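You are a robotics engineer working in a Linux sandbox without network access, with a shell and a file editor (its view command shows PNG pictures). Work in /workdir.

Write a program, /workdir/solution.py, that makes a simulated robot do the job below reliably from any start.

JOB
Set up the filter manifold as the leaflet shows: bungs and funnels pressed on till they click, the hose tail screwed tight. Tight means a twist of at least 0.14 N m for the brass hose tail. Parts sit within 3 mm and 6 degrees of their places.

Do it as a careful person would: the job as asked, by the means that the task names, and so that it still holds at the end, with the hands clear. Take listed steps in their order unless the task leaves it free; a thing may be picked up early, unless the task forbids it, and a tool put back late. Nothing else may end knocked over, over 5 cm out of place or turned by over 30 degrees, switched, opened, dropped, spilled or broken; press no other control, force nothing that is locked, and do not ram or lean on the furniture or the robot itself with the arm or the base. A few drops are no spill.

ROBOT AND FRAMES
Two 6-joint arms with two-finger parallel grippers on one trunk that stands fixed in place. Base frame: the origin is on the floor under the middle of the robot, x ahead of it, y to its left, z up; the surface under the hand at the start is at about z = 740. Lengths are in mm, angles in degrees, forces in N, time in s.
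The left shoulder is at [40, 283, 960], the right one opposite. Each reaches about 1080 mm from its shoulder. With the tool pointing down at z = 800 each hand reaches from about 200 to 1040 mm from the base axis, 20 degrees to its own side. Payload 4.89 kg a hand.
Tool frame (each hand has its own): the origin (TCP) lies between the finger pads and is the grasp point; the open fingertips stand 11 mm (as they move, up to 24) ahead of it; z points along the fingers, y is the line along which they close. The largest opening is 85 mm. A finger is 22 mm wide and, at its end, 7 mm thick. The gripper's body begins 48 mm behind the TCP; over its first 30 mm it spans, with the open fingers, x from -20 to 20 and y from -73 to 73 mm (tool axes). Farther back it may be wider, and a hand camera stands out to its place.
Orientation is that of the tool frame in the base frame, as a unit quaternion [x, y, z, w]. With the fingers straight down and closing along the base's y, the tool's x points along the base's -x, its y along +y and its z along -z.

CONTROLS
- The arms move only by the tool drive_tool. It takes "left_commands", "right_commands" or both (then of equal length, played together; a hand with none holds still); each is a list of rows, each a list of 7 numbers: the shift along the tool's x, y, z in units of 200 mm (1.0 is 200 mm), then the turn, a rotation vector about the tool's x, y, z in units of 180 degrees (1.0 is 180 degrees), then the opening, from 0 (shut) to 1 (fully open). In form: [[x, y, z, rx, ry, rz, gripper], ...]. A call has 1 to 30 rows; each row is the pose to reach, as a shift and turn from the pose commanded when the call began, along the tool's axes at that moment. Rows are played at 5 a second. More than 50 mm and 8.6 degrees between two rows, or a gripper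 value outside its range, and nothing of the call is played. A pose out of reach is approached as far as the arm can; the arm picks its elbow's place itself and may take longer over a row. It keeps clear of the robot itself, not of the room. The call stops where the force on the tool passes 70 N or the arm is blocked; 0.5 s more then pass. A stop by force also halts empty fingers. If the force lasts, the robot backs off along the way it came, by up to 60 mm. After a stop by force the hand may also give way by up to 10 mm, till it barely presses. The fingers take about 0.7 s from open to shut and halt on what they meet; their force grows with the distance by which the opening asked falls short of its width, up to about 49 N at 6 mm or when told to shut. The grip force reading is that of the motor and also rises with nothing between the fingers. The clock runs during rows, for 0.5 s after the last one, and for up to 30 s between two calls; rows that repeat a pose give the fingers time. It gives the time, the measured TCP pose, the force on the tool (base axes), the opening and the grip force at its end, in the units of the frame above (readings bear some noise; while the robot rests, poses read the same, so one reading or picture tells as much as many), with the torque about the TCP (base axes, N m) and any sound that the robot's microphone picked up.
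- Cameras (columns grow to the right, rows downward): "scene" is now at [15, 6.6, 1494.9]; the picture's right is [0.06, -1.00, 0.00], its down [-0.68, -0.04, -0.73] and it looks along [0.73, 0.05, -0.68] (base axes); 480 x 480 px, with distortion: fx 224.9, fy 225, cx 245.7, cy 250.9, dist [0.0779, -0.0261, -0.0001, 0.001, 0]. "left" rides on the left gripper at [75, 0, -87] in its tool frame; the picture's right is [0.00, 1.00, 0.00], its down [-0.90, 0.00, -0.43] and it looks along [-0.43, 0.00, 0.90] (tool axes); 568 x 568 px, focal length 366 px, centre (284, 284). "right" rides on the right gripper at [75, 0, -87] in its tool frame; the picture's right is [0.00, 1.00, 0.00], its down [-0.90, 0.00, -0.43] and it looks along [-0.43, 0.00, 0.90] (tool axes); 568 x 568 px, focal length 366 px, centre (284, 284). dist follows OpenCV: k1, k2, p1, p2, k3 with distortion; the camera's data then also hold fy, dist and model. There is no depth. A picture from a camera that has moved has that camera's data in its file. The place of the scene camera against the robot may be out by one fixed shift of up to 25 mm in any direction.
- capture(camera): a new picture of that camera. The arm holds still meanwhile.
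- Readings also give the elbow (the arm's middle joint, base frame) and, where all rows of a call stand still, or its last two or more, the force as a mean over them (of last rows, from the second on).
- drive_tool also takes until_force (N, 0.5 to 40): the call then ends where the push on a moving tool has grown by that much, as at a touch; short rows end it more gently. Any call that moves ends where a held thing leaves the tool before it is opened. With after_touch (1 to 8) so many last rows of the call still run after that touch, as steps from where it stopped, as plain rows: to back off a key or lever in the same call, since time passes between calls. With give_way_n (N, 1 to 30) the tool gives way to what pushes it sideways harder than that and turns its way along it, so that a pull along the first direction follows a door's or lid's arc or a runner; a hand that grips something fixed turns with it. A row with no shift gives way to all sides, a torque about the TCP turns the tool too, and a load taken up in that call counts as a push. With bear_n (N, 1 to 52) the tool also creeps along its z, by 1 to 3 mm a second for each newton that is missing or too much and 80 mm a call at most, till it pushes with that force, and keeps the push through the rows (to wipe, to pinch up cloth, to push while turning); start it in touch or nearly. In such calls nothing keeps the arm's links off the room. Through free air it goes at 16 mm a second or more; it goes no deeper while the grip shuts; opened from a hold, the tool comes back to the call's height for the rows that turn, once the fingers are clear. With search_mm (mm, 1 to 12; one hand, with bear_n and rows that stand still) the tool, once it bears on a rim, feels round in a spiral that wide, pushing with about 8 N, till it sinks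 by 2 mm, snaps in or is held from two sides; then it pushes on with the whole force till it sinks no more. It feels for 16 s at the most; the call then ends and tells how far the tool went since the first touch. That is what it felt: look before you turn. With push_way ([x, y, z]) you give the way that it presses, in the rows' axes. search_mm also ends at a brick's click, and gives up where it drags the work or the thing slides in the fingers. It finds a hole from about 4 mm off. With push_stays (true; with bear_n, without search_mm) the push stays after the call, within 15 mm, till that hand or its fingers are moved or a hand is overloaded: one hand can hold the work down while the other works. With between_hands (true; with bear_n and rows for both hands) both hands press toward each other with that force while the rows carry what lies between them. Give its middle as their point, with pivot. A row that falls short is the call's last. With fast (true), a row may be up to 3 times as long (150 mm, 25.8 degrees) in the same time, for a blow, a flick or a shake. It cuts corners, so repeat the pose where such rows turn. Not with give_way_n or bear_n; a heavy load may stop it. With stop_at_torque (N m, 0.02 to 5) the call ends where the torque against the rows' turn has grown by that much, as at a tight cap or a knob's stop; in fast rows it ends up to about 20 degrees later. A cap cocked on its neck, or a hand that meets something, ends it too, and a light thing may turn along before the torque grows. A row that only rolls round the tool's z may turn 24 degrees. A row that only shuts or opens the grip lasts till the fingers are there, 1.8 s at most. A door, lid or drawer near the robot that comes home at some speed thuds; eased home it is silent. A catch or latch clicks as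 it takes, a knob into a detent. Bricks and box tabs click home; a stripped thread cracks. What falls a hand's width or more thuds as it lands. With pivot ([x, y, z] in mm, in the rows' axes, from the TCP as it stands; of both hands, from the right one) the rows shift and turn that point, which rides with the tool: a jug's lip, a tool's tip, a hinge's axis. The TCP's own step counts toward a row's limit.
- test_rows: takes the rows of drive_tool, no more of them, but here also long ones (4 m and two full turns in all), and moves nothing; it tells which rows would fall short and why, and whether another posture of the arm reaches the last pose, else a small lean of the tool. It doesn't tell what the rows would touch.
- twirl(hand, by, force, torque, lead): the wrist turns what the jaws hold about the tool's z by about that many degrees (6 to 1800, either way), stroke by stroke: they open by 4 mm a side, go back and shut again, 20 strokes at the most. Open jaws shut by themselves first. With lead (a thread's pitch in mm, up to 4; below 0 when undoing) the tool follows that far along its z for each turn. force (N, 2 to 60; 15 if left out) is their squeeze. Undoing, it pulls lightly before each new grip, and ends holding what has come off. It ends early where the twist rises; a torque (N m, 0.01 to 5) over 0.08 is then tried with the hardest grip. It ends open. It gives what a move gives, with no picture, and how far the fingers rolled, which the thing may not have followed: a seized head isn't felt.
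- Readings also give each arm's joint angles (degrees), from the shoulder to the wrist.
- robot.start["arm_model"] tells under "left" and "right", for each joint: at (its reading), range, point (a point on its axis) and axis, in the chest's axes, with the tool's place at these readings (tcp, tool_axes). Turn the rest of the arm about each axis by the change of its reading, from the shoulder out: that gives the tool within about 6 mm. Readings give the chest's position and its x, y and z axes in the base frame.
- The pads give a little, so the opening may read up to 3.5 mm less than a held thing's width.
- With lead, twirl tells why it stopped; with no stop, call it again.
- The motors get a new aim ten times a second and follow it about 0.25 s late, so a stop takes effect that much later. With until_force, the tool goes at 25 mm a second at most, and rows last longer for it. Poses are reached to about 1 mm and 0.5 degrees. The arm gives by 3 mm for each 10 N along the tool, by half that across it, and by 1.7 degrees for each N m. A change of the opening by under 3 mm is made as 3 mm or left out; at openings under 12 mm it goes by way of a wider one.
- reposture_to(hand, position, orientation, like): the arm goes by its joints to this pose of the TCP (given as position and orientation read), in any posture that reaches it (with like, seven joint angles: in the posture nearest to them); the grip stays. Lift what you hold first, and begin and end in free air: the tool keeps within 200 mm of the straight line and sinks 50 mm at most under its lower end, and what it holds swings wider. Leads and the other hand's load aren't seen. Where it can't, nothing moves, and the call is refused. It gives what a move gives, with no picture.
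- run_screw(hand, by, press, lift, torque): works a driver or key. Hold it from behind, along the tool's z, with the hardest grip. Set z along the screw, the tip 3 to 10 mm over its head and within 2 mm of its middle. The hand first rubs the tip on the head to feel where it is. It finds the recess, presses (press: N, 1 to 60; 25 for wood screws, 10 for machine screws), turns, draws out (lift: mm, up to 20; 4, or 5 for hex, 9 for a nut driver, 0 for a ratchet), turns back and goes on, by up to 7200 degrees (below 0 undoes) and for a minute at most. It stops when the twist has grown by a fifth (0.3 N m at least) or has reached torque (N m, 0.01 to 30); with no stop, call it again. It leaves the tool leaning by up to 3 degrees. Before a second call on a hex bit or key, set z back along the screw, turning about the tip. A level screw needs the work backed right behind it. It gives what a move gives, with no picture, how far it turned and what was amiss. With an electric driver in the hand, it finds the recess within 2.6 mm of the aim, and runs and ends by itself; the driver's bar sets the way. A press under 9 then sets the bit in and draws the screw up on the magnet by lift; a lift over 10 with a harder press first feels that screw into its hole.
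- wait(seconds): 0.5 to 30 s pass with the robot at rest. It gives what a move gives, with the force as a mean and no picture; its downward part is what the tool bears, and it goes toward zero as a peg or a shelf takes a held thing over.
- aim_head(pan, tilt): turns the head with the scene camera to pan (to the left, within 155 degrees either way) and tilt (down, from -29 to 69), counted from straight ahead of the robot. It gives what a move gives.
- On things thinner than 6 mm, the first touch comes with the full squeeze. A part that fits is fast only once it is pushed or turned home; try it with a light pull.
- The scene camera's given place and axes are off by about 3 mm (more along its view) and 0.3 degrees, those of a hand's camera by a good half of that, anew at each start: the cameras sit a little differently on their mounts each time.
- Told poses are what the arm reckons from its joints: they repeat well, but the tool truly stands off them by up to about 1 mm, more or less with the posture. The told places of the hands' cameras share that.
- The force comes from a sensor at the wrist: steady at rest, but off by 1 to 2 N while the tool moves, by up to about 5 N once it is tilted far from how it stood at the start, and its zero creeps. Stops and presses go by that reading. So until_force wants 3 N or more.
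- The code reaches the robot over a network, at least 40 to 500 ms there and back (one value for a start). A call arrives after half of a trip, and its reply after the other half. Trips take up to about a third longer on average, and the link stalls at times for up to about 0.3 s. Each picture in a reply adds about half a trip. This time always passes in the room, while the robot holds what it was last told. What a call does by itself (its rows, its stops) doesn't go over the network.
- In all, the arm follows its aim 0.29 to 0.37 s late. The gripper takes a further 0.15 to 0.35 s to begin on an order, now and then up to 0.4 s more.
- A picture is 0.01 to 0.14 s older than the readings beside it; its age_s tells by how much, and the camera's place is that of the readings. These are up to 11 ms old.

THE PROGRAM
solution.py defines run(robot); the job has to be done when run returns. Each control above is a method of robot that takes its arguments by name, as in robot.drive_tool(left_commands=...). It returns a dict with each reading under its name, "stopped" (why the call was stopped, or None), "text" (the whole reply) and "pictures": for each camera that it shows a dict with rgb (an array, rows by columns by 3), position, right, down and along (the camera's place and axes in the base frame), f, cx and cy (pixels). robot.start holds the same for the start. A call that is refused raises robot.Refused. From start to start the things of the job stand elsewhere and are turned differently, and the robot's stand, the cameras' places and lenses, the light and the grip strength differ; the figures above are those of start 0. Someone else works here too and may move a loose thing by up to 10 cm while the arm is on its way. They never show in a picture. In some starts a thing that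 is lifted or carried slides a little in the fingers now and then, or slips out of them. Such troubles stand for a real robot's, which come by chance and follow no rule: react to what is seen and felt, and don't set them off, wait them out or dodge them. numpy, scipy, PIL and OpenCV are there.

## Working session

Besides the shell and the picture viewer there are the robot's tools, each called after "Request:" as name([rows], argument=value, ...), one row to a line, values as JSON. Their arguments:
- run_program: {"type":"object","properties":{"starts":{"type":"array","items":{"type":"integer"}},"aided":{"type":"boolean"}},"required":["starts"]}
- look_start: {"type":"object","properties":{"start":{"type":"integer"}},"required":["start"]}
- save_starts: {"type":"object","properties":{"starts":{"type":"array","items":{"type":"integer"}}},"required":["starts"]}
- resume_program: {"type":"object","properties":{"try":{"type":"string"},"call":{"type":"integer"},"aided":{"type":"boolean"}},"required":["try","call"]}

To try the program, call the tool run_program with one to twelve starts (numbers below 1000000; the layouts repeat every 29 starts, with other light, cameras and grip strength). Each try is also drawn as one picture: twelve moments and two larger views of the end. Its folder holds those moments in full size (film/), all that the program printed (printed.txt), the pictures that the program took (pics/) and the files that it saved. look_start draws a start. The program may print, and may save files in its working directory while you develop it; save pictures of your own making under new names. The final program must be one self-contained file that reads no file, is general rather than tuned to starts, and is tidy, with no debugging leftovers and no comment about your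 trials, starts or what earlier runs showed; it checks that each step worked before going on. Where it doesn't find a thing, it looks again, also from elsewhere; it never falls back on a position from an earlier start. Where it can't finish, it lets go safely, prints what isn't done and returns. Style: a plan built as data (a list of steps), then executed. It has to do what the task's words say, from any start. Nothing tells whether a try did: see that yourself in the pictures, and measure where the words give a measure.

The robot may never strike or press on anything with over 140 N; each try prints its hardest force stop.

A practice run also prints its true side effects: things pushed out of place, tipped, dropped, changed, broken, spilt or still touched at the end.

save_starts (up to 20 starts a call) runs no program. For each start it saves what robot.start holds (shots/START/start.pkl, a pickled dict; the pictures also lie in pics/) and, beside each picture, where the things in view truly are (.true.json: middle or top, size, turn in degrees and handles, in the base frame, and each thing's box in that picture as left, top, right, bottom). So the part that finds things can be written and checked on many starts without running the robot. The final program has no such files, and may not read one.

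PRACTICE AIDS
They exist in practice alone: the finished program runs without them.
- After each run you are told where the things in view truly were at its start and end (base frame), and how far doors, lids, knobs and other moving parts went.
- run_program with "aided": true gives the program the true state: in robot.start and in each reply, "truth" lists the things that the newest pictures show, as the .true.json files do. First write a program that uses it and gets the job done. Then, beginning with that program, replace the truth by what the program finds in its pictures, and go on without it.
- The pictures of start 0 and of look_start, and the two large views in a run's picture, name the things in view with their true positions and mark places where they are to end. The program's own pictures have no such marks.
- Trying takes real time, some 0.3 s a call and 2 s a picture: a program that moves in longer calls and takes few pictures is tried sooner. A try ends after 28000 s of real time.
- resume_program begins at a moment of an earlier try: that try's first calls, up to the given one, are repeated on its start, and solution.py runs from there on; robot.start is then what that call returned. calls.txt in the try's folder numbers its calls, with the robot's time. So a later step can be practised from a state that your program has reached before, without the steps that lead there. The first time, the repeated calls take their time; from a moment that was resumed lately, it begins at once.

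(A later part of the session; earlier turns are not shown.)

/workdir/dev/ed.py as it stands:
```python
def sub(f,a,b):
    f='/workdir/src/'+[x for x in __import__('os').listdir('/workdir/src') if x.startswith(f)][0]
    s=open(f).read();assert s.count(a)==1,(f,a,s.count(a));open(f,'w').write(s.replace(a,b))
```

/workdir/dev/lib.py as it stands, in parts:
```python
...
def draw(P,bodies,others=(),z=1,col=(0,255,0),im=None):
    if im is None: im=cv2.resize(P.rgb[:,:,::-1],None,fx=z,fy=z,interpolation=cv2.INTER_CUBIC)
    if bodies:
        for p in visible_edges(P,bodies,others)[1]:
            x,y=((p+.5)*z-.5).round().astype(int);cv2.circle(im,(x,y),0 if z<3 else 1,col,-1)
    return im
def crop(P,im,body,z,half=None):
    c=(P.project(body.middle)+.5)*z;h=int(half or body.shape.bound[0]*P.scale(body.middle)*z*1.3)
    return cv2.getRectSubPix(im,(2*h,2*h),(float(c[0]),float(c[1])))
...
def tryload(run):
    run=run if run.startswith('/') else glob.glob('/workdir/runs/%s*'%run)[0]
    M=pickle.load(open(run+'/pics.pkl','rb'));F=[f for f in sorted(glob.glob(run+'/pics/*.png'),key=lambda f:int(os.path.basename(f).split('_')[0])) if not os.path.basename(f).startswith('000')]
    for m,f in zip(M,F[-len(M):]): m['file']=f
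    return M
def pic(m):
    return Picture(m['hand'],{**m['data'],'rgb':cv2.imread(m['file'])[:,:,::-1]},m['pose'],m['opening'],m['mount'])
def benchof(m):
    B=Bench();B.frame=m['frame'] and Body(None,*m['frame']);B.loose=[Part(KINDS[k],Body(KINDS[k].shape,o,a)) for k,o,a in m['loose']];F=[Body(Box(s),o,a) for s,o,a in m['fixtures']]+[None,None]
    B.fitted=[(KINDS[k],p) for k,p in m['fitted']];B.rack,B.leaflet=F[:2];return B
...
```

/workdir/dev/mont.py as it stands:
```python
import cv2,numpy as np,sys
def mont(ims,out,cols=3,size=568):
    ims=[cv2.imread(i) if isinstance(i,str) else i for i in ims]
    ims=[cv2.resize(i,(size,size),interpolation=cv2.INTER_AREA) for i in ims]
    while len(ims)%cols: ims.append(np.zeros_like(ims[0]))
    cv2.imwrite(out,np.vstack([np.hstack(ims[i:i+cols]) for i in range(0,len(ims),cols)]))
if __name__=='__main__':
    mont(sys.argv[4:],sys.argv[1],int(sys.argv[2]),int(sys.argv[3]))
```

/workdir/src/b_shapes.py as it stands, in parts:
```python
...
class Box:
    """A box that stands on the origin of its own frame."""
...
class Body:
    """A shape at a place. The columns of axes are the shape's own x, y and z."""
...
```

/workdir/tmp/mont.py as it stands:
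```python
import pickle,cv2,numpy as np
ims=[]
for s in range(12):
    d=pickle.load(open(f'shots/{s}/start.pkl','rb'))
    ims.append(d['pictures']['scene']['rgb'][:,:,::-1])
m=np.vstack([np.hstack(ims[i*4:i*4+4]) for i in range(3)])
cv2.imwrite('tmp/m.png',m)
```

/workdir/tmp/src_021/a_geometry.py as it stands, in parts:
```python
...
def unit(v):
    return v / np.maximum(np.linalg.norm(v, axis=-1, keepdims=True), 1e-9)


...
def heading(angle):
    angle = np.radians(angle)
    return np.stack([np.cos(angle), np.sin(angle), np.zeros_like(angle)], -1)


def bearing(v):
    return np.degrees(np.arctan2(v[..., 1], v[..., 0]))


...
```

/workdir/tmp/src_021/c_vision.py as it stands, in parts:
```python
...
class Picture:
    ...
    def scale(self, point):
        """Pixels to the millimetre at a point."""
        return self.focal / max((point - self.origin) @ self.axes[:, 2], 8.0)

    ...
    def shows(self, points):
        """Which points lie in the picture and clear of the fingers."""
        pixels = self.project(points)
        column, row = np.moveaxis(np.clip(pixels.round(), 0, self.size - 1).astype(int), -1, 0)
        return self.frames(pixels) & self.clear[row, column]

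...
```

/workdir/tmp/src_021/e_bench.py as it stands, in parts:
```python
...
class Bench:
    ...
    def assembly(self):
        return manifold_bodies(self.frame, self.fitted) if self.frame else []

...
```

Request:
run_program(starts=[81,82,83,85,86,88,89,90], aided=true)

```text
start 81: the program ran to its end; ended at 1221 s after 712 calls; force stops 0; side effects: none; picture: runs/021_start81/film.png
truly, at the start (base frame, mm): steel manifold middle [848.0, 178.0, 779.0], turned -89.0 degrees; blue filter base middle [731.0, 59.0, 765.0], turned -146.0 degrees; white support disc middle [776.0, 500.0, 776.0], turned -72.0 degrees; funnel lid middle [973.0, -67.0, 753.0], turned 156.0 degrees; blue filter base middle [1002.0, 158.0, 765.0], turned -150.0 degrees; white support disc middle [848.0, 523.0, 776.0], turned -72.0 degrees; funnel lid middle [868.0, -118.0, 753.0], turned 150.0 degrees; blue filter base middle [988.0, 252.0, 765.0], turned -80.0 degrees; white support disc middle [919.0, 546.0, 776.0], turned -72.0 degrees; funnel lid middle [887.0, -294.0, 753.0], turned -122.0 degrees; red bung middle [740.0, 288.0, 753.0], turned -153.0 degrees; amber funnel middle [741.0, -287.0, 767.0], turned -169.0 degrees; red bung middle [737.0, 203.0, 753.0], turned 59.0 degrees; amber funnel middle [753.0, -61.0, 767.0], turned -147.0 degrees; red bung middle [652.0, 29.0, 753.0], turned -157.0 degrees; amber funnel middle [673.0, -190.0, 767.0], turned -72.0 degrees
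truly, at the end (base frame, mm): steel manifold middle [849.0, 178.0, 779.0], turned -89.0 degrees; blue filter base middle [851.0, 91.0, 833.0], turned -104.0 degrees; funnel lid middle [847.0, 300.0, 924.0], turned 149.0 degrees; blue filter base middle [848.0, 195.0, 833.0], turned -130.0 degrees; funnel lid middle [849.0, 196.0, 924.0], turned 171.0 degrees; blue filter base middle [846.0, 300.0, 833.0], turned -71.0 degrees; funnel lid middle [852.0, 91.0, 924.0], turned -90.0 degrees; red bung middle [846.0, 300.0, 819.0], turned -152.0 degrees; amber funnel middle [851.0, 91.0, 884.0], turned 173.0 degrees; amber funnel middle [846.0, 300.0, 884.0], turned 150.0 degrees; amber funnel middle [848.0, 195.0, 884.0], turned 180.0 degrees; brass hose tail middle [631.0, -106.0, 760.0], turned 157.0 degrees
The filter manifold is set up.
calls 712 pics 256 real 1130 cpu 137 ['34:the fingers met something on the way to ', 'GAVE UP hose tail no hose tail is to be seen', 'DROP base', 'DROP nnel', 'DROP nnel', 'DROP lid']

start 82: the program ran to its end; ended at 1291 s after 662 calls; force stops 0; side effects: none; picture: runs/021_start82/film.png
truly, at the start (base frame, mm): steel manifold middle [876.0, 45.0, 779.0], turned -92.0 degrees; blue filter base middle [632.0, 93.0, 765.0], turned -94.0 degrees; white support disc middle [822.0, 408.0, 776.0], turned -97.0 degrees; funnel lid middle [659.0, -369.0, 753.0], turned -116.0 degrees; blue filter base middle [689.0, 279.0, 765.0], turned 64.0 degrees; white support disc middle [896.0, 399.0, 776.0], turned -97.0 degrees; funnel lid middle [686.0, -101.0, 753.0], turned -179.0 degrees; blue filter base middle [683.0, 192.0, 765.0], turned -157.0 degrees; white support disc middle [971.0, 389.0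, 776.0], turned -97.0 degrees; funnel lid middle [1054.0, -279.0, 753.0], turned -66.0 degrees; red bung middle [921.0, 520.0, 753.0], turned 136.0 degrees; amber funnel middle [725.0, -247.0, 767.0], turned 127.0 degrees; red bung middle [740.0, 58.0, 753.0], turned -80.0 degrees; amber funnel middle [841.0, -253.0, 767.0], turned -141.0 degrees; red bung middle [704.0, -11.0, 753.0], turned -101.0 degrees; amber funnel middle [962.0, -189.0, 767.0], turned 179.0 degrees
truly, at the end (base frame, mm): steel manifold middle [876.0, 45.0, 779.0], turned -92.0 degrees; blue filter base middle [873.0, -43.0, 833.0], turned -106.0 degrees; funnel lid middle [874.0, -43.0, 924.0], turned -78.0 degrees; funnel lid middle [879.0, 167.0, 924.0], turned -134.0 degrees; blue filter base middle [876.0, 62.0, 833.0], turned -168.0 degrees; funnel lid middle [876.0, 63.0, 924.0], turned -58.0 degrees; amber funnel middle [873.0, -43.0, 884.0], turned -83.0 degrees; amber funnel middle [876.0, 62.0, 884.0], turned -83.0 degrees; amber funnel middle [879.0, 167.0, 884.0], turned 160.0 degrees; brass hose tail middle [871.0, -123.0, 808.0], turned 59.0 degrees
The filter manifold is set up.
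calls 662 pics 227 real 1212 cpu 131 ['37:the hose tail is not between the fingers', 'DROP bung', 'DROP bung', '418:the funnel does not sit in the fingers a', 'DROP lid']

start 83: the program ran to its end; ended at 1730 s after 789 calls; force stops 0; side effects: none; picture: runs/021_start83/film.png
truly, at the start (base frame, mm): steel manifold middle [751.0, 93.0, 779.0], turned -89.0 degrees; blue filter base middle [869.0, 216.0, 765.0], turned 145.0 degrees; white support disc middle [620.0, 435.0, 776.0], turned -86.0 degrees; funnel lid middle [532.0, -57.0, 753.0], turned 119.0 degrees; blue filter base middle [949.0, 324.0, 765.0], turned -167.0 degrees; white support disc middle [694.0, 440.0, 776.0], turned -86.0 degrees; funnel lid middle [628.0, -339.0, 753.0], turned -59.0 degrees; blue filter base middle [601.0, 212.0, 765.0], turned -70.0 degrees; white support disc middle [769.0, 446.0, 776.0], turned -86.0 degrees; funnel lid middle [909.0, -350.0, 753.0], turned 50.0 degrees; red bung middle [625.0, -80.0, 753.0], turned -4.0 degrees; amber funnel middle [680.0, -234.0, 767.0], turned -158.0 degrees; red bung middle [588.0, 102.0, 753.0], turned 126.0 degrees; amber funnel middle [631.0, 7.0, 767.0], turned 8.0 degrees; red bung middle [543.0, 288.0, 753.0], turned 134.0 degrees; amber funnel middle [870.0, 28.0, 767.0], turned -68.0 degrees
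truly, at the end (base frame, mm): steel manifold middle [751.0, 93.0, 779.0], turned -89.0 degrees; blue filter base middle [753.0, 6.0, 833.0], turned 145.0 degrees; funnel lid middle [749.0, 216.0, 924.0], turned 139.0 degrees; blue filter base middle [749.0, 216.0, 833.0], turned -165.0 degrees; funnel lid middle [752.0, 111.0, 924.0], turned -20.0 degrees; blue filter base middle [751.0, 111.0, 833.0], turned -69.0 degrees; funnel lid middle [752.0, 6.0, 924.0], turned -150.0 degrees; amber funnel middle [753.0, 6.0, 884.0], turned -159.0 degrees; red bung middle [749.0, 216.0, 819.0], turned 136.0 degrees; amber funnel middle [749.0, 216.0, 884.0], turned 51.0 degrees; amber funnel middle [751.0, 111.0, 884.0], turned -68.0 degrees; brass hose tail middle [755.0, -74.0, 808.0], turned -179.0 degrees
The filter manifold is set up.
calls 789 pics 272 real 1665 cpu 261 ['DROP tail', 'DROP bung', '249:the bung is not where it was', 'DROP bung', 'DROP lid']

start 85: the program ran to its end; ended at 4604 s after 2200 calls; force stops 0; side effects: man funnel0 on the floor; picture: runs/021_start85/film.png
truly, at the start (base frame, mm): steel manifold middle [811.0, 33.0, 779.0], turned -91.0 degrees; blue filter base middle [641.0, 353.0, 765.0], turned -103.0 degrees; white support disc middle [728.0, 352.0, 776.0], turned -95.0 degrees; funnel lid middle [692.0, -221.0, 753.0], turned 48.0 degrees; blue filter base middle [635.0, 94.0, 765.0], turned -55.0 degrees; white support disc middle [803.0, 345.0, 776.0], turned -95.0 degrees; funnel lid middle [833.0, -212.0, 753.0], turned -152.0 degrees; blue filter base middle [619.0, 229.0, 765.0], turned 62.0 degrees; white support disc middle [877.0, 338.0, 776.0], turned -95.0 degrees; funnel lid middle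 [1016.0, -286.0, 753.0], turned -160.0 degrees; red bung middle [714.0, 10.0, 753.0], turned 84.0 degrees; amber funnel middle [701.0, -109.0, 767.0], turned 93.0 degrees; red bung middle [638.0, -13.0, 753.0], turned 46.0 degrees; amber funnel middle [778.0, -335.0, 767.0], turned 165.0 degrees; red bung middle [624.0, -91.0, 753.0], turned 72.0 degrees; amber funnel middle [947.0, -191.0, 767.0], turned 121.0 degrees
truly, at the end (base frame, mm): steel manifold middle [811.0, 33.0, 779.0], turned -91.0 degrees; blue filter base middle [813.0, 156.0, 833.0], turned -123.0 degrees; white support disc middle [757.0, 232.0, 755.0], turned -96.0 degrees; funnel lid middle [692.0, -221.0, 753.0], turned 48.0 degrees; blue filter base middle [810.0, -54.0, 833.0], turned -31.0 degrees; funnel lid middle [813.0, 157.0, 924.0], turned -146.0 degrees; blue filter base middle [812.0, 51.0, 833.0], turned 56.0 degrees; white support disc middle [854.0, 55.0, 745.0], turned 40.0 degrees; funnel lid middle [1016.0, -286.0, 753.0], turned -160.0 degrees; red bung middle [812.0, 156.0, 819.0], turned 77.0 degrees; amber funnel middle [297.0, -91.0, 27.0], turned 105.0 degrees; red bung middle [811.0, 51.0, 819.0], turned 55.0 degrees; amber funnel middle [666.0, -527.0, 767.0], turned -127.0 degrees; red bung middle [810.0, -54.0, 819.0], turned -176.0 degrees; amber funnel middle [813.0, 156.0, 884.0], turned 160.0 degrees; brass hose tail middle [809.0, -134.0, 808.0], turned 59.0 degrees
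The filter manifold is set up.
calls 2200 pics 896 real 3774 cpu 625 ['38:the hose tail is not between the fingers', 'DROP tail', 'DROP tail', 'DROP bung', 'DROP bung', 'DROP base', 'DROP disc', 'DROP disc', '735:no grip brings a support disc to its pla', '803:no grip brings a support disc to its pla', '871:no grip brings a support disc to its pla', '939:no grip brings a support disc to its pla', '1007:no grip brings a support disc to its pla', '1075:no grip brings a support disc to its pla', '1143:no grip brings a support disc to its pla', '1211:no grip brings a support disc to its pla', '1279:no grip brings a support disc to its pla', 'GAVE UP support disc no grip brings a support disc to its pla', '1281:no grip brings a support disc to its pla', '1349:no grip brings a support disc to its pla', '1417:no grip brings a support disc to its pla', '1485:no grip brings a support disc to its pla', '1553:no grip brings a support disc to its pla', '1621:no grip brings a support disc to its pla', '1689:no grip brings a support disc to its pla', '1757:no grip brings a support disc to its pla', '1825:no grip brings a support disc to its pla', '1893:no grip brings a support disc to its pla', 'GAVE UP support disc no grip brings a support disc to its pla', 'DROP nnel', 'DROP nnel', 'DROP lid']

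start 86: the program ran to its end; ended at 1936 s after 1105 calls; force stops 0; side effects: none; picture: runs/021_start86/film.png
truly, at the start (base frame, mm): steel manifold middle [856.0, 158.0, 779.0], turned -90.0 degrees; blue filter base middle [683.0, 246.0, 765.0], turned 62.0 degrees; white support disc middle [682.0, 519.0, 776.0], turned -95.0 degrees; funnel lid middle [685.0, -217.0, 753.0], turned 130.0 degrees; blue filter base middle [820.0, 616.0, 765.0], turned 62.0 degrees; white support disc middle [757.0, 511.0, 776.0], turned -95.0 degrees; funnel lid middle [922.0, -255.0, 753.0], turned -91.0 degrees; blue filter base middle [950.0, 435.0, 765.0], turned -132.0 degrees; white support disc middle [832.0, 504.0, 776.0], turned -95.0 degrees; funnel lid middle [713.0, -87.0, 753.0], turned 142.0 degrees; red bung middle [995.0, 277.0, 753.0], turned -30.0 degrees; amber funnel middle [1018.0, -63.0, 767.0], turned -158.0 degrees; red bung middle [656.0, 36.0, 753.0], turned 161.0 degrees; amber funnel middle [659.0, 113.0, 767.0], turned -138.0 degrees; red bung middle [986.0, 96.0, 753.0], turned 46.0 degrees; amber funnel middle [863.0, -101.0, 767.0], turned -62.0 degrees
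truly, at the end (base frame, mm): 
The filter manifold is set up.
calls 1105 pics 433 real 1709 cpu 260 ['DROP base', '239:the filter base is not where it was', '283:no grip brings a filter base to its plac', '312:no grip brings a filter base to its plac', '342:no grip brings a filter base to its plac', '372:no grip brings a filter base to its plac', '402:no grip brings a filter base to its plac', '432:no grip brings a filter base to its plac', '462:no grip brings a filter base to its plac', '492:no grip brings a filter base to its plac', '522:no grip brings a filter base to its plac', '552:no grip brings a filter base to its plac', 'GAVE UP filter base no grip brings a filter base to its plac', 'DROP disc', '685:the funnel cannot be set down as planned', '728:the funnel cannot be set down as planned', '771:the funnel cannot be set down as planned', '815:the funnel cannot be set down as planned', '858:the funnel cannot be set down as planned', '901:the funnel cannot be set down as planned', '944:the funnel cannot be set down as planned', '987:the funnel cannot be set down as planned', '1030:the funnel cannot be set down as planned', '1073:the funnel cannot be set down as planned', 'GAVE UP funnel the funnel cannot be set down as planned']

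start 88: the program ran to its end; ended at 1017 s after 513 calls; force stops 0; side effects: none; picture: runs/021_start88/film.png
truly, at the start (base frame, mm): steel manifold middle [705.0, 41.0, 779.0], turned -91.0 degrees; blue filter base middle [563.0, 450.0, 765.0], turned -71.0 degrees; white support disc middle [615.0, 345.0, 776.0], turned -90.0 degrees; funnel lid middle [526.0, -139.0, 753.0], turned -23.0 degrees; blue filter base middle [844.0, 123.0, 765.0], turned 32.0 degrees; white support disc middle [690.0, 345.0, 776.0], turned -90.0 degrees; funnel lid middle [608.0, -437.0, 753.0], turned -37.0 degrees; blue filter base middle [844.0, 270.0, 765.0], turned -55.0 degrees; white support disc middle [765.0, 345.0, 776.0], turned -90.0 degrees; funnel lid middle [687.0, -233.0, 753.0], turned 177.0 degrees; red bung middle [590.0, 114.0, 753.0], turned 82.0 degrees; amber funnel middle [823.0, -60.0, 767.0], turned 8.0 degrees; red bung middle [593.0, -43.0, 753.0], turned -17.0 degrees; amber funnel middle [611.0, -332.0, 767.0], turned -156.0 degrees; red bung middle [532.0, -4.0, 753.0], turned -98.0 degrees; amber funnel middle [800.0, -207.0, 767.0], turned 107.0 degrees
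truly, at the end (base frame, mm): steel manifold middle [705.0, 40.0, 779.0], turned -91.0 degrees; blue filter base middle [708.0, 163.0, 833.0], turned -103.0 degrees; funnel lid middle [708.0, 163.0, 924.0], turned -5.0 degrees; funnel lid middle [702.0, -47.0, 924.0], turned 2.0 degrees; blue filter base middle [705.0, 58.0, 833.0], turned -77.0 degrees; funnel lid middle [705.0, 59.0, 924.0], turned -154.0 degrees; red bung middle [708.0, 163.0, 819.0], turned 80.0 degrees; amber funnel middle [708.0, 163.0, 884.0], turned 175.0 degrees; amber funnel middle [702.0, -47.0, 884.0], turned -161.0 degrees; amber funnel middle [705.0, 58.0, 884.0], turned -152.0 degrees; brass hose tail middle [701.0, -127.0, 808.0], turned 179.0 degrees
The filter manifold is set up.
calls 513 pics 184 real 956 cpu 121 ['DROP tail', 'DROP disc']

start 89: the program ran to its end; ended at 944 s after 516 calls; force stops 0; side effects: none; picture: runs/021_start89/film.png
truly, at the start (base frame, mm): steel manifold middle [734.0, 62.0, 779.0], turned -95.0 degrees; blue filter base middle [615.0, 200.0, 765.0], turned -91.0 degrees; white support disc middle [698.0, 390.0, 776.0], turned -95.0 degrees; funnel lid middle [657.0, -234.0, 753.0], turned -1.0 degrees; blue filter base middle [702.0, 489.0, 765.0], turned 27.0 degrees; white support disc middle [773.0, 383.0, 776.0], turned -95.0 degrees; funnel lid middle [742.0, -178.0, 753.0], turned 22.0 degrees; blue filter base middle [897.0, 171.0, 765.0], turned 111.0 degrees; white support disc middle [847.0, 376.0, 776.0], turned -95.0 degrees; funnel lid middle [829.0, -268.0, 753.0], turned 95.0 degrees; red bung middle [892.0, 81.0, 753.0], turned -61.0 degrees; amber funnel middle [833.0, -391.0, 767.0],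 turned -81.0 degrees; red bung middle [863.0, -36.0, 753.0], turned 152.0 degrees; amber funnel middle [586.0, -97.0, 767.0], turned -127.0 degrees; red bung middle [603.0, 111.0, 753.0], turned -10.0 degrees; amber funnel middle [900.0, -157.0, 767.0], turned -133.0 degrees
truly, at the end (base frame, mm): steel manifold middle [733.0, 61.0, 779.0], turned -95.0 degrees; blue filter base middle [734.0, 79.0, 833.0], turned -95.0 degrees; funnel lid middle [725.0, -25.0, 924.0], turned -78.0 degrees; blue filter base middle [744.0, 184.0, 833.0], turned 6.0 degrees; funnel lid middle [744.0, 184.0, 924.0], turned 56.0 degrees; blue filter base middle [725.0, -26.0, 833.0], turned 96.0 degrees; funnel lid middle [733.0, 80.0, 924.0], turned 119.0 degrees; amber funnel middle [725.0, -26.0, 884.0], turned -155.0 degrees; amber funnel middle [744.0, 184.0, 884.0], turned -175.0 degrees; red bung middle [744.0, 183.0, 819.0], turned -13.0 degrees; amber funnel middle [734.0, 79.0, 884.0], turned -156.0 degrees; brass hose tail middle [718.0, -106.0, 808.0], turned 175.0 degrees
The filter manifold is set up.
calls 516 pics 169 real 932 cpu 95 ['73:the bung is not between the fingers', 'DROP lid', 'DROP lid']

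start 90: the program ran to its end; ended at 1181 s after 566 calls; force stops 0; side effects: none; picture: runs/021_start90/film.png
truly, at the start (base frame, mm): steel manifold middle [850.0, 222.0, 779.0], turned -90.0 degrees; blue filter base middle [669.0, 363.0, 765.0], turned -5.0 degrees; white support disc middle [687.0, 587.0, 776.0], turned -99.0 degrees; funnel lid middle [774.0, -145.0, 753.0], turned 27.0 degrees; blue filter base middle [952.0, 667.0, 765.0], turned 175.0 degrees; white support disc middle [761.0, 576.0, 776.0], turned -99.0 degrees; funnel lid middle [773.0, -15.0, 753.0], turned -123.0 degrees; blue filter base middle [983.0, 353.0, 765.0], turned -134.0 degrees; white support disc middle [836.0, 564.0, 776.0], turned -99.0 degrees; funnel lid middle [910.0, -187.0, 753.0], turned 15.0 degrees; red bung middle [736.0, 300.0, 753.0], turned 85.0 degrees; amber funnel middle [724.0, 108.0, 767.0], turned -166.0 degrees; red bung middle [747.0, 239.0, 753.0], turned -129.0 degrees; amber funnel middle [966.0, 239.0, 767.0], turned -86.0 degrees; red bung middle [684.0, 28.0, 753.0], turned -85.0 degrees; amber funnel middle [1025.0, -80.0, 767.0], turned 117.0 degrees
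truly, at the end (base frame, mm): steel manifold middle [850.0, 222.0, 779.0], turned -90.0 degrees; blue filter base middle [850.0, 135.0, 833.0], turned 94.0 degrees; funnel lid middle [851.0, 241.0, 924.0], turned 66.0 degrees; funnel lid middle [850.0, 345.0, 924.0], turned -103.0 degrees; funnel lid middle [851.0, 135.0, 924.0], turned 45.0 degrees; amber funnel middle [850.0, 240.0, 884.0], turned 178.0 degrees; amber funnel middle [850.0, 345.0, 884.0], turned 180.0 degrees; red bung middle [850.0, 135.0, 819.0], turned -35.0 degrees; amber funnel middle [850.0, 135.0, 884.0], turned -80.0 degrees; brass hose tail middle [850.0, 55.0, 808.0], turned 120.0 degrees
The filter manifold is set up.
calls 566 pics 188 real 1144 cpu 107 ['DROP tail', 'DROP base', 'DROP disc']
```

```bash
cd /workdir && cat dev/t25.py && sed -n '/survey /,/XXXXX/p' runs/021_start81/log.txt | cut -c1-220 | grep -v "PICTURE.*overview\|move<travel<view\|move<travel<park" | head -40
```

```text
from lib import *
# full pictures with overlays: RUN:idx[:x,y,z] (crop round a place)
ims=[]
for a in sys.argv[1:]:
    r,i,*c=a.split(':');m=tryload(r)[int(i)];P=pic(m);B=benchof(m);H=heldof(m)
    z=3 if c else 1
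    im=draw(P,H+B.assembly()+[p.body for p in B.loose],z=z)
    if c: im=crop(P,im,Body(Box((60,60,.1)),np.array(eval(c[0]),float)),z)
    im=cv2.resize(im,(500,500),interpolation=cv2.INTER_AREA);cv2.putText(im,r[-7:]+':'+i,(4,18),0,.6,(0,255,255),2);ims.append(im)
mont(ims,'/workdir/tmp/m.png',min(3,len(ims)),500)
```

```bash
cd /workdir && grep -n "DROP\|!!!!!\|--- pick\|=====\|XXXXX" runs/021_start86/log.txt | cut -c1-230 | sed -n '9,22p;30,52p'
```

```text
196: 145  331.5 ===== bung 0.0
197: 145  331.5 --- pick bung [986.1  94.4 753. ] [0. 0. 1.] left 19 [979.3  95.6 778.  -10.   19.7  -3.5] [847.8 175.5 844.  -10.1  19.7  -3.5] True
227: 164  360.4 ===== bung 105.0
228: 164  360.4 --- pick bung [655.8  36.  753. ] [0. 0. 1.] left 19 [655.8  36.  775.6 -50.    0.   -0. ] [853.6  69.9 841.6 -10.1   0.   -0. ] True
259: 184  398.1 ===== filter base -105.0
260: 184  398.1 --- pick filter base [819.3 616.4 765. ] [0. 0. 1.] left 37 [819.3 616.4 786.3  20.    0.    0. ] [854.4 280.  854.3   0.    0.    0. ] True
272: 192  413.0 ##### DROP filter base 6 15 [841.2 401.3 881.6]
274: 193  414.2 !!!!! Trouble the part has left the fingers
312: 222  450.8 --- pick filter base [949.8 435.2 765. ] [0. 0. 1.] left 37 [949.  435.1 786.3  10.    4.9   0.9] [853.6 279.7 854.3   0.    5.    0. ] True
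338: 237  485.5 ===== filter base 0.0
339: 237  485.5 --- pick filter base [849.4 457.4 758. ] [ 0.1 -0.8  0.6] left 37 [855.7 446.  781.2  86.5 -16.2   5.2] [913.2 415.  781.9  -0.    6.    0. ] False
343: 239  494.3 !!!!! Trouble the filter base is not where it was
382: 268  532.6 --- pick filter base [683.6 246.3 765. ] [0. 0. 1.] left 37 [683.6 246.3 786.3  -0.    0.    0. ] [854.7 174.5 854.3 -10.    0.   -0. ] True
408: 283  567.4 ===== filter base 105.0
690: 492  918.9 !!!!! Trouble no grip brings a filter base to its place
730: 522  968.9 !!!!! Trouble no grip brings a filter base to its place
770: 552 1016.8 !!!!! Trouble no grip brings a filter base to its place
771: 552 1016.8 XXXXX gave up no grip brings a filter base to its place
774: 554 1024.6 ===== support disc -105.0
775: 554 1024.6 --- pick support disc [682.  519.  776.5] [0. 0. 1.] left 8.5 [682.  519.  797.4  20.    0.    0. ] [854.4 279.8 878.4   0.    0.    0. ] True
801: 569 1054.4 ===== support disc 0.0
802: 569 1054.4 --- pick support disc [756.3 510.3 776.5] [0. 0. 1.] left 8.5 [756.3 510.3 797.4  20.    0.    0. ] [854.8 174.6 878.4 -10.1   0.   -0. ] True
814: 577 1070.5 ##### DROP support disc 9 17 [767.9 224.6 906.7]
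816: 578 1071.6 !!!!! Trouble the part has left the fingers
856: 607 1108.8 --- pick support disc [831.7 504.8 776.5] [0. 0. 1.] left 8.5 [831.7 504.8 797.4  50.    0.    0. ] [854.6 175.  878.4 -10.    0.   -0. ] True
882: 622 1142.1 ===== funnel -105.0
883: 622 1142.1 --- pick funnel [658.7 113.2 766.9] [0.7 0.7 0. ] left 40 [666.2 119.8 771.3  41.4 -32.5 -28.6] [695.9 265.  784.1  -0.   45.    0. ] False
904: 636 1164.2 --- pick funnel [701.2 264.8 774. ] [0. 0. 1.] left 50 [701.2 264.8 795.6   0.2   0.    0. ] [854.7 280.  905.6  -0.1   0.   -0. ] True
938: 659 1200.8 ===== funnel 0.0
939: 659 1200.8 --- pick funnel [1017.3  -63.8  766.9] [0.9 0.4 0. ] right 36 [1008.5  -63.1  777.4 -150.8   45.5    0.4] [715.1  59.3 781.5  30.   43.3  25. ] False
963: 676 1238.4 --- pick funnel [725.1  64.9 774. ] [ 0.  0. -1.] right 40 [725.1  64.9 773.9  25.9   0.    0. ] [725.   65.  774.1  30.    0.    0. ] False
977: 685 1251.9 !!!!! Trouble the funnel cannot be set down as planned
1023: 719 1306.2 --- pick funnel [699.4  64.9 774. ] [ 0.  0. -1.] right 40 [699.4  64.9 773.9  30.    0.    0. ] [700.   65.  774.1  30.    0.    0. ] False
1037: 728 1322.6 !!!!! Trouble the funnel cannot be set down as planned
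1082: 762 1374.3 --- pick funnel [674.3  65.2 774. ] [ 0.  0. -1.] right 40 [674.3  65.2 773.9  30.    0.    0. ] [675.   65.  774.1  30.    0.    0. ] False
1096: 771 1390.8 !!!!! Trouble the funnel cannot be set down as planned
1142: 805 1444.8 --- pick funnel [674.7  65.  774. ] [ 0.  0. -1.] right 40 [674.7  65.  773.9  30.    0.    0. ] [675.   65.  774.1  30.    0.    0. ] False
```

```bash
cd /workdir && grep -n "survey\b" runs/021_start81/log.txt | tail -1 | cut -c1-900; awk '/===== hose/,/XXXXX/' runs/021_start81/log.txt | cut -c1-220 | grep -v "PICTURE.*overview\|move<travel<view\|move<travel<park" | head -24; grep -n "truth\|hose\|brass" runs/021_start81/printed.txt | head -3
```

```text
31:  31   56.1    l PICTURE 13 view<survey
  31   56.1 ===== hose tail 185.4
  31   56.1 --- pick hose tail [649.  -79.7 751.4] [ 0.6  0.8 -0. ] left 31 [656.1 -62.8 770.3  54.4  -2.8 -22.3] [689.  140.  787.3  -0.   48.    0. ] False
  32   69.7    l move<travel<approach 9  [659.  -37.1 834.   54.6  -2.8 -22.2] F [0.4, 0.0, 0.5] o 32.3 g 0.2  
  33   69.7    l PICTURE 14 approach<carry
  33   69.7       confirm hose tail [646.5 -80.3 751.4] True sup 0.57 n 0 ch [ 0.1 -0.   0.   0.   0.   0.1] 
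  34   73.2    l feel<approach<carry 16 {'until_force': 8} [653.6 -45.3 810.5  59.9  -1.1 -23.5] F [0.8, -0.5, 1.5] o 32.7 g 0.3 the force on the tool changed by as much 
  34   73.2 !!!!! Trouble the fingers met something on the way to the hose tail
  34   73.2 +++ recover
  35   74.9    l set_opening<withdraw<free_hand 3  [653.1 -44.9 810.5  59.9  -1.  -23.5] F [0.5, -0.1, -0.1] o 54.7 g 0.1  
  36   76.1    l withdraw<free_hand<recover 2  [654.3 -17.1 874.1  60.   -0.9 -23.6] F [0.2, -0.1, -0.3] o 54.7 g 0.1  
  38   78.7    l PICTURE 15 view<recover
  40   80.6    l PICTURE 16 view<review<recover
  40   80.6       manifold True sup 0.59 n 433 ch [0.6 0.5 0.  0.  0.  0.1] ERR [ 0.3 -0.6] -0.0
  40   80.6       seated False sup 0.24 n 0 ch [ 4.6  1.5  6.1  0.   0.  12.5] hose tail False 
 147  258.5 XXXXX gave up no hose tail is to be seen
2:calls 712 pics 256 real 1130 cpu 137 ['34:the fingers met something on the way to ', 'GAVE UP hose tail no hose tail is to be seen', 'DROP base', 'DROP nnel', 'DROP nnel', 'DROP lid']
```

```bash
cd /workdir && sed -n '339,344p;939,978p' runs/021_start86/log.txt | cut -c1-200
```

```text
 237  485.5 --- pick filter base [849.4 457.4 758. ] [ 0.1 -0.8  0.6] left 37 [855.7 446.  781.2  86.5 -16.2   5.2] [913.2 415.  781.9  -0.    6.    0. ] False
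 238  494.3    l move<travel<approach 12  [875.5 439.8 848.4  86.6 -16.3   5.2] F [-0.2, -0.7, 0.4] o 74.5 g 0.1  
 239  494.3    l PICTURE 80 approach<carry
 239  494.3       confirm filter base [849.4 457.4 758. ] False sup 0.10 n 0 ch [ 1.  -3.9  0.   0.   0.   5.2] ERR [ 12.4  -2.6 -26. ] tilt 56.0 true 55
 239  494.3 !!!!! Trouble the filter base is not where it was
 239  494.3 +++ recover
 659 1200.8 --- pick funnel [1017.3  -63.8  766.9] [0.9 0.4 0. ] right 36 [1008.5  -63.1  777.4 -150.8   45.5    0.4] [715.1  59.3 781.5  30.   43.3  25. ] False
 660 1206.2    l move<travel<park 14  [ 379.   639.3 1079.4   -0.1    0.2   -0.3] F [-0.7, -0.5, -0.2] o 85.3 g 0.0  
 661 1212.7    r move<travel<approach 22  [ 906.3 -117.3  869.3 -137.1   41.4    0.3] F [-0.3, -2.8, -0.6] o 76.4 g 0.0  
 662 1215.1    r move<travel<approach 4  [ 958.4  -64.   825.  -150.9   45.4    0.6] F [0.6, -2.6, -0.2] o 76.4 g 0.0  
 663 1215.1    r PICTURE 252 approach<carry
 663 1215.1       confirm funnel [1016.8  -62.9  766.9] True sup 0.75 n 0 ch [-0.  0. -0.  0.  0.  0.] 
 664 1219.2    r feel<approach<carry 14 {'until_force': 8} [1008.2  -62.3  777.1 -151.    45.5    0.5] F [0.2, -2.6, -0.4] o 76.4 g 0.1  
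 665 1219.2    r PICTURE 253 pick<carry
 665 1219.2       confirm funnel [1016.8  -62.9  766.9] True sup 0.76 n 0 ch [-0.   0.   0.1  0.   0.   0. ] 
 666 1222.2    r set_opening<pick<carry 3  [1008.2  -62.5  777.2 -150.8   45.6    0.4] F [0.1, -2.2, -1.1] o 53.7 g 62.7  
 667 1222.2    r PICTURE 254 pick<carry
 667 1222.2       note sup 0.80 n 317 ch [-0.1  0.9  0.2  0.1 -0.2  0.1] at [ 0.6 -0.8 14.4] 
 668 1223.5    r move<pick<carry 2  [1008.   -62.8  821.9 -150.8   45.6    0.4] F [0.6, -2.3, -1.5] o 53.7 g 62.9  
 669 1228.9    r move<travel<stage 22  [797.   25.4 889.9 -20.3  43.9  18.2] F [1.2, -2.5, -1.7] o 53.7 g 62.9  
 670 1231.7    r move<travel<stage 10  [714.9  59.1 826.3  30.1  43.3  25. ] F [1.2, -2.6, -1.4] o 53.7 g 63.1  
 671 1231.7    r PICTURE 255 stage<carry
 671 1231.7       load sup 0.74 n 0 ch [-0.2 -0.2 -1.1  0.   0.   0.3] True 
 671 1231.7       lower to [715.5  60.5 782.7  29.9  43.7  25.4]
 672 1233.8    r move<lower<set_down 3  [716.   60.3 794.6  30.1  43.8  25.2] F [0.6, -2.5, -1.4] o 53.7 g 63.0  
 673 1235.5    r feel<lower<set_down 5 {'until_force': 4} [715.6  60.3 782.7  29.9  43.8  25.7] F [1.4, -2.3, -0.6] o 53.7 g 63.2 the force on the tool changed by as much 
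 673 1235.5       lowered: off [ 0.1 -0.2  0.  -0.1  0.   0.3]
 674 1237.3    r set_opening<withdraw<set_down 3  [715.5  60.3 782.7  29.9  43.8  25.7] F [1.1, -2.3, -1.5] o 76.4 g 0.1  
 675 1238.4    r withdraw<set_down<stage 2  [668.6  33.5 826.9  29.9  43.9  25.6] F [1.2, -2.2, -1.8] o 76.4 g 0.0  
 676 1238.4    r PICTURE 256 set_down<stage<carry
 676 1238.4 --- pick funnel [725.1  64.9 774. ] [ 0.  0. -1.] right 40 [725.1  64.9 773.9  25.9   0.    0. ] [725.   65.  774.1  30.    0.    0. ] False
 677 1242.8    r move<travel<approach 11  [725.2  65.3 843.6  25.7  -0.    0.1] F [-0.2, -0.3, -0.5] o 76.4 g 0.1  
 678 1242.8    r PICTURE 257 approach<carry
 678 1242.8       confirm funnel [725.7  66.1 774. ] True sup 0.64 n 0 ch [0.  0.  0.5 0.  0.  0. ] 
 679 1247.0    r feel<approach<carry 15 {'until_force': 8} [725.7  66.1 774.   26.2  -0.    0.1] F [0.7, 0.4, 0.0] o 76.4 g 0.0  
 680 1247.0    r PICTURE 258 pick<carry
 680 1247.0       confirm funnel [725.9  65.8 774. ] True sup 0.65 n 0 ch [ 0.2 -0.2  0.9  0.   0.   0. ] 
 681 1249.5    r set_opening<pick<carry 3  [725.7  66.3 774.7  26.2   0.1  -0.2] F [0.7, -0.1, 2.6] o 55.9 g 63.3  
 682 1249.5    r PICTURE 259 pick<carry
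 682 1249.5       note sup 0.65 n 466 ch [ 0.3 -0.3  0.9 -0.5  0.2  0. ] at [-0.2 -0.5  5.8] 
 683 1250.8    r move<pick<carry 2  [725.9  65.8 819.1  26.2   0.1  -0.3] F [0.3, -0.3, -1.5] o 55.9 g 62.0  
 684 1251.9    r move<travel<stage 1  [724.7  64.6 818.6  29.9  -0.2   0.2] F [0.7, -0.7, -1.2] o 55.9 g 62.4  
 685 1251.9    r PICTURE 260 stage<carry
 685 1251.9       load sup 0.66 n 0 ch [ 0.4 -0.2  0.   0.   0.   0.1] True 
 685 1251.9 !!!!! Trouble the funnel cannot be set down as planned
 685 1251.9 +++ recover
```

```bash
cd /workdir/dev && python3 t25.py 021_start81:14 021_start81:14:640,-95,755 021_start81:15:631,-106,760 021_start86:253:1016,-63,767 021_start86:256:725,65,790 021_start86:257:725,65,800; grep -h " survey \[" ../runs/021_start81/log.txt | cut -c1-1200
```

```text
(no output)
```

View /workdir/tmp/m.png

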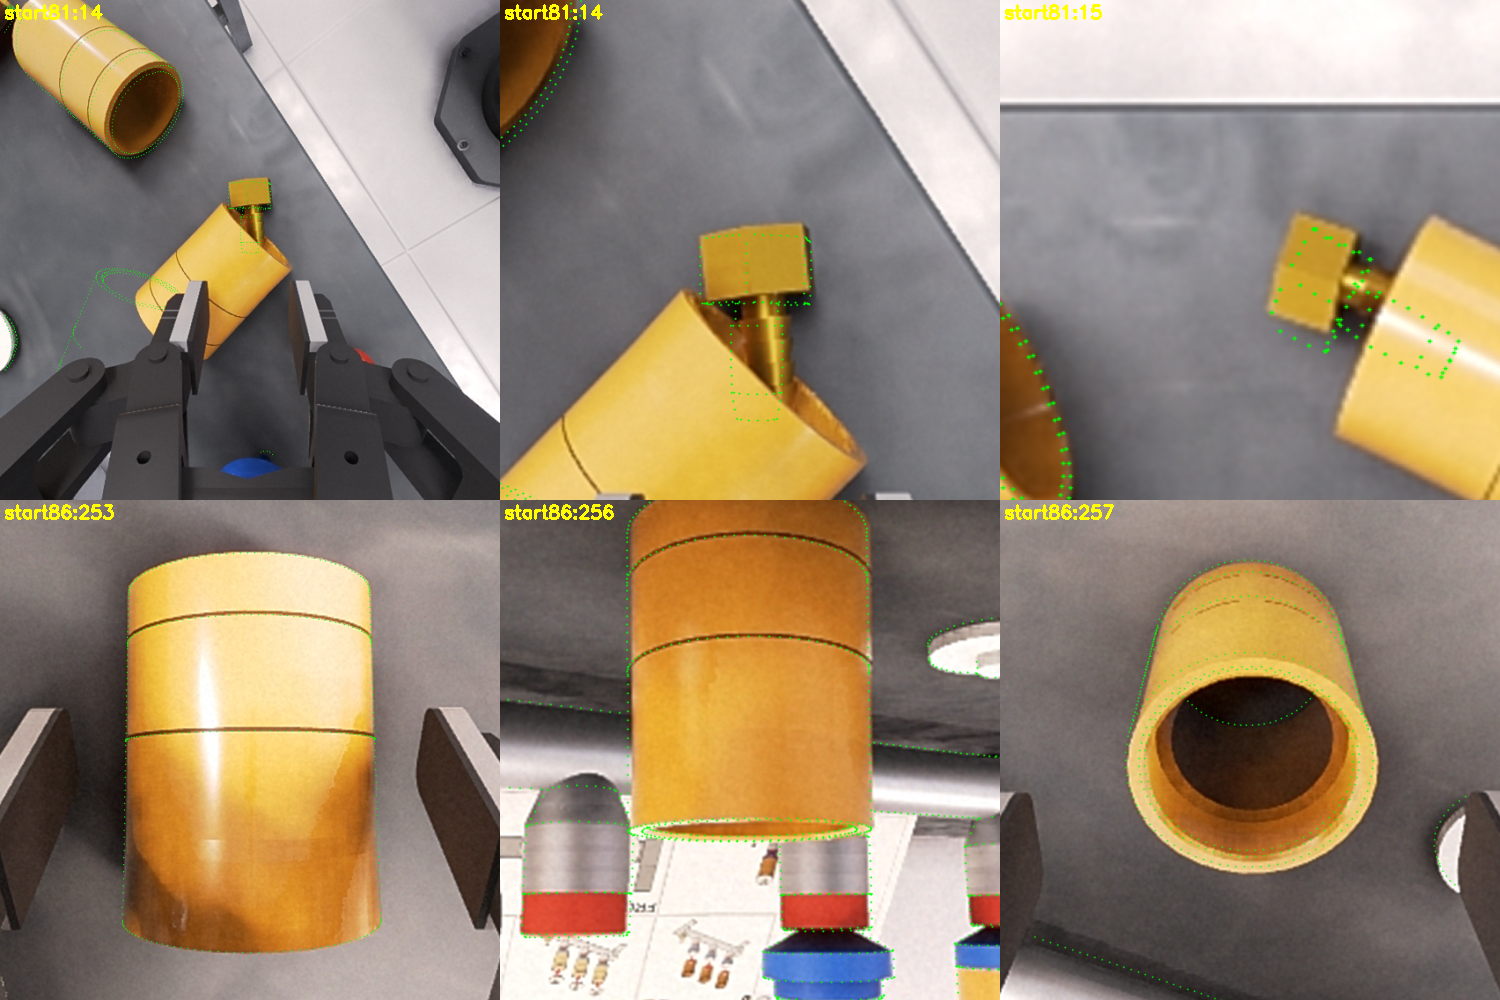

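```bash
cd /workdir/dev && python3 - <<'E'
from ed import sub
sub('a','lean = unit(flat[:, :, 2] * [1, 1, 0]) * angle_between','lean = heading(bearing(flat[:, :, 2])) * angle_between')
E
cat > t30.py <<'E'
from lib import *
# best views of a place after a given call: RUN:call:x,y,z
ims=[]
for a in sys.argv[1:]:
    r,n,c=a.split(':');c=np.array(eval(c),float);M=tryload(r);n=int(n)
    C=[(i,m,pic(m)) for i,m in enumerate(M) if n<=m['n']<n+45];C=[t for t in C if t[2].shows(c[None])[0]]
    C.sort(key=lambda t:-t[2].scale(c))
    for i,m,P in C[:2]:
        B=benchof(m);im=draw(P,B.assembly()+[p.body for p in B.loose],z=3);im=crop(P,im,Body(Box((90,90,.1)),c),3)
        im=cv2.resize(im,(400,400),interpolation=cv2.INTER_AREA);cv2.putText(im,'%s:%d'%(r[-7:],i),(4,18),0,.6,(0,255,255),2);ims.append(im)
mont(ims,'/workdir/tmp/m.png',4,400)
E
grep -n "DROP\|--- pick.*\(disc\|funnel\)\|!!!!! Trouble the [^p]" ../runs/021_start85/log.txt | cut -c1-200 | tail -22; python3 t30.py 021_start85:735:757,232,755 021_start85:735:854,55,745 021_start86:240:837,460,784 020_start66:186:745,215,760
```

```text
43:  38   90.8 !!!!! Trouble the hose tail is not between the fingers
84:  71  166.7 ##### DROP hose tail 0 1 [ 888.6 -281.5  832.7]
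126: 104  235.6 ##### DROP hose tail 12 14 [ 886.4 -281.2  830.7]
363: 281  660.8 ##### DROP bung 6 12 [796.5 129.8 890.5]
474: 357  807.1 ##### DROP bung 7 12 [808.8 -54.  889.8]
650: 484 1050.5 ##### DROP filter base 0 14 [688.   34.3 831.9]
757: 567 1212.4 --- pick support disc [728.7 351.7 776.5] [0. 0. 1.] left 8.5 [728.7 351.7 797.4  10.    0.    0. ] [813.4 154.7 878.4 -10.7   0.   -0. ] True
770: 576 1232.7 ##### DROP support disc 6 13 [763.1 241.  906.4]
850: 644 1366.1 --- pick support disc [803.2 345.2 776.5] [0. 0. 1.] left 8.5 [803.2 345.2 797.4  -0.    0.    0. ] [813.1 154.4 878.4 -10.6   0.   -0. ] True
877: 659 1399.2 --- pick support disc [878.2 337.  776.5] [0. 0. 1.] left 8.5 [878.2 337.  797.4  -0.    0.    0. ] [812.2  49.9 878.4 -20.8   0.   -0. ] True
889: 667 1414.6 ##### DROP support disc 9 16 [888.9 103.5 906.5]
2331:1895 3975.0 --- pick funnel [ 947.4 -192.4  766.9] [ 0.5 -0.9  0. ] right 36 [ 948.3 -202.5  779.3  -53.2    0.5   34.1] [692.9  82.9 792.   45.   31.8  31.8] False
2344:1904 3996.8 ##### DROP funnel 1 2 [693.2  83.  838.3]
2425:1973 4130.4 --- pick funnel [646.4  46.  766.9] [-0.8 -0.6  0. ] right 40 [638.6  39.8 771.3  38.6  33.8  27. ] [ 678.6 -137.1  784.1  -30.   -39.    22.5] False
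2450:1991 4166.2 --- pick funnel [ 675.6 -137.1  774. ] [0. 0. 1.] left 50 [ 675.6 -137.1  795.6  -30.1    0.    -0. ] [813.8 154.5 905.6 -10.6   0.   -0. ] True
2463:2000 4191.0 ##### DROP funnel 4 18 [721.   74.3 840.8]
2544:2068 4322.6 --- pick funnel [707.5  12.7 774. ] [0. 0. 1.] left 50 [707.5  12.7 795.6 -20.    0.   -0. ] [813.5 154.6 905.6 -10.6   0.   -0. ] True
2597:2105 4401.3 ##### DROP lid 1 21 [ 827.4 -214.2  934.3]
```

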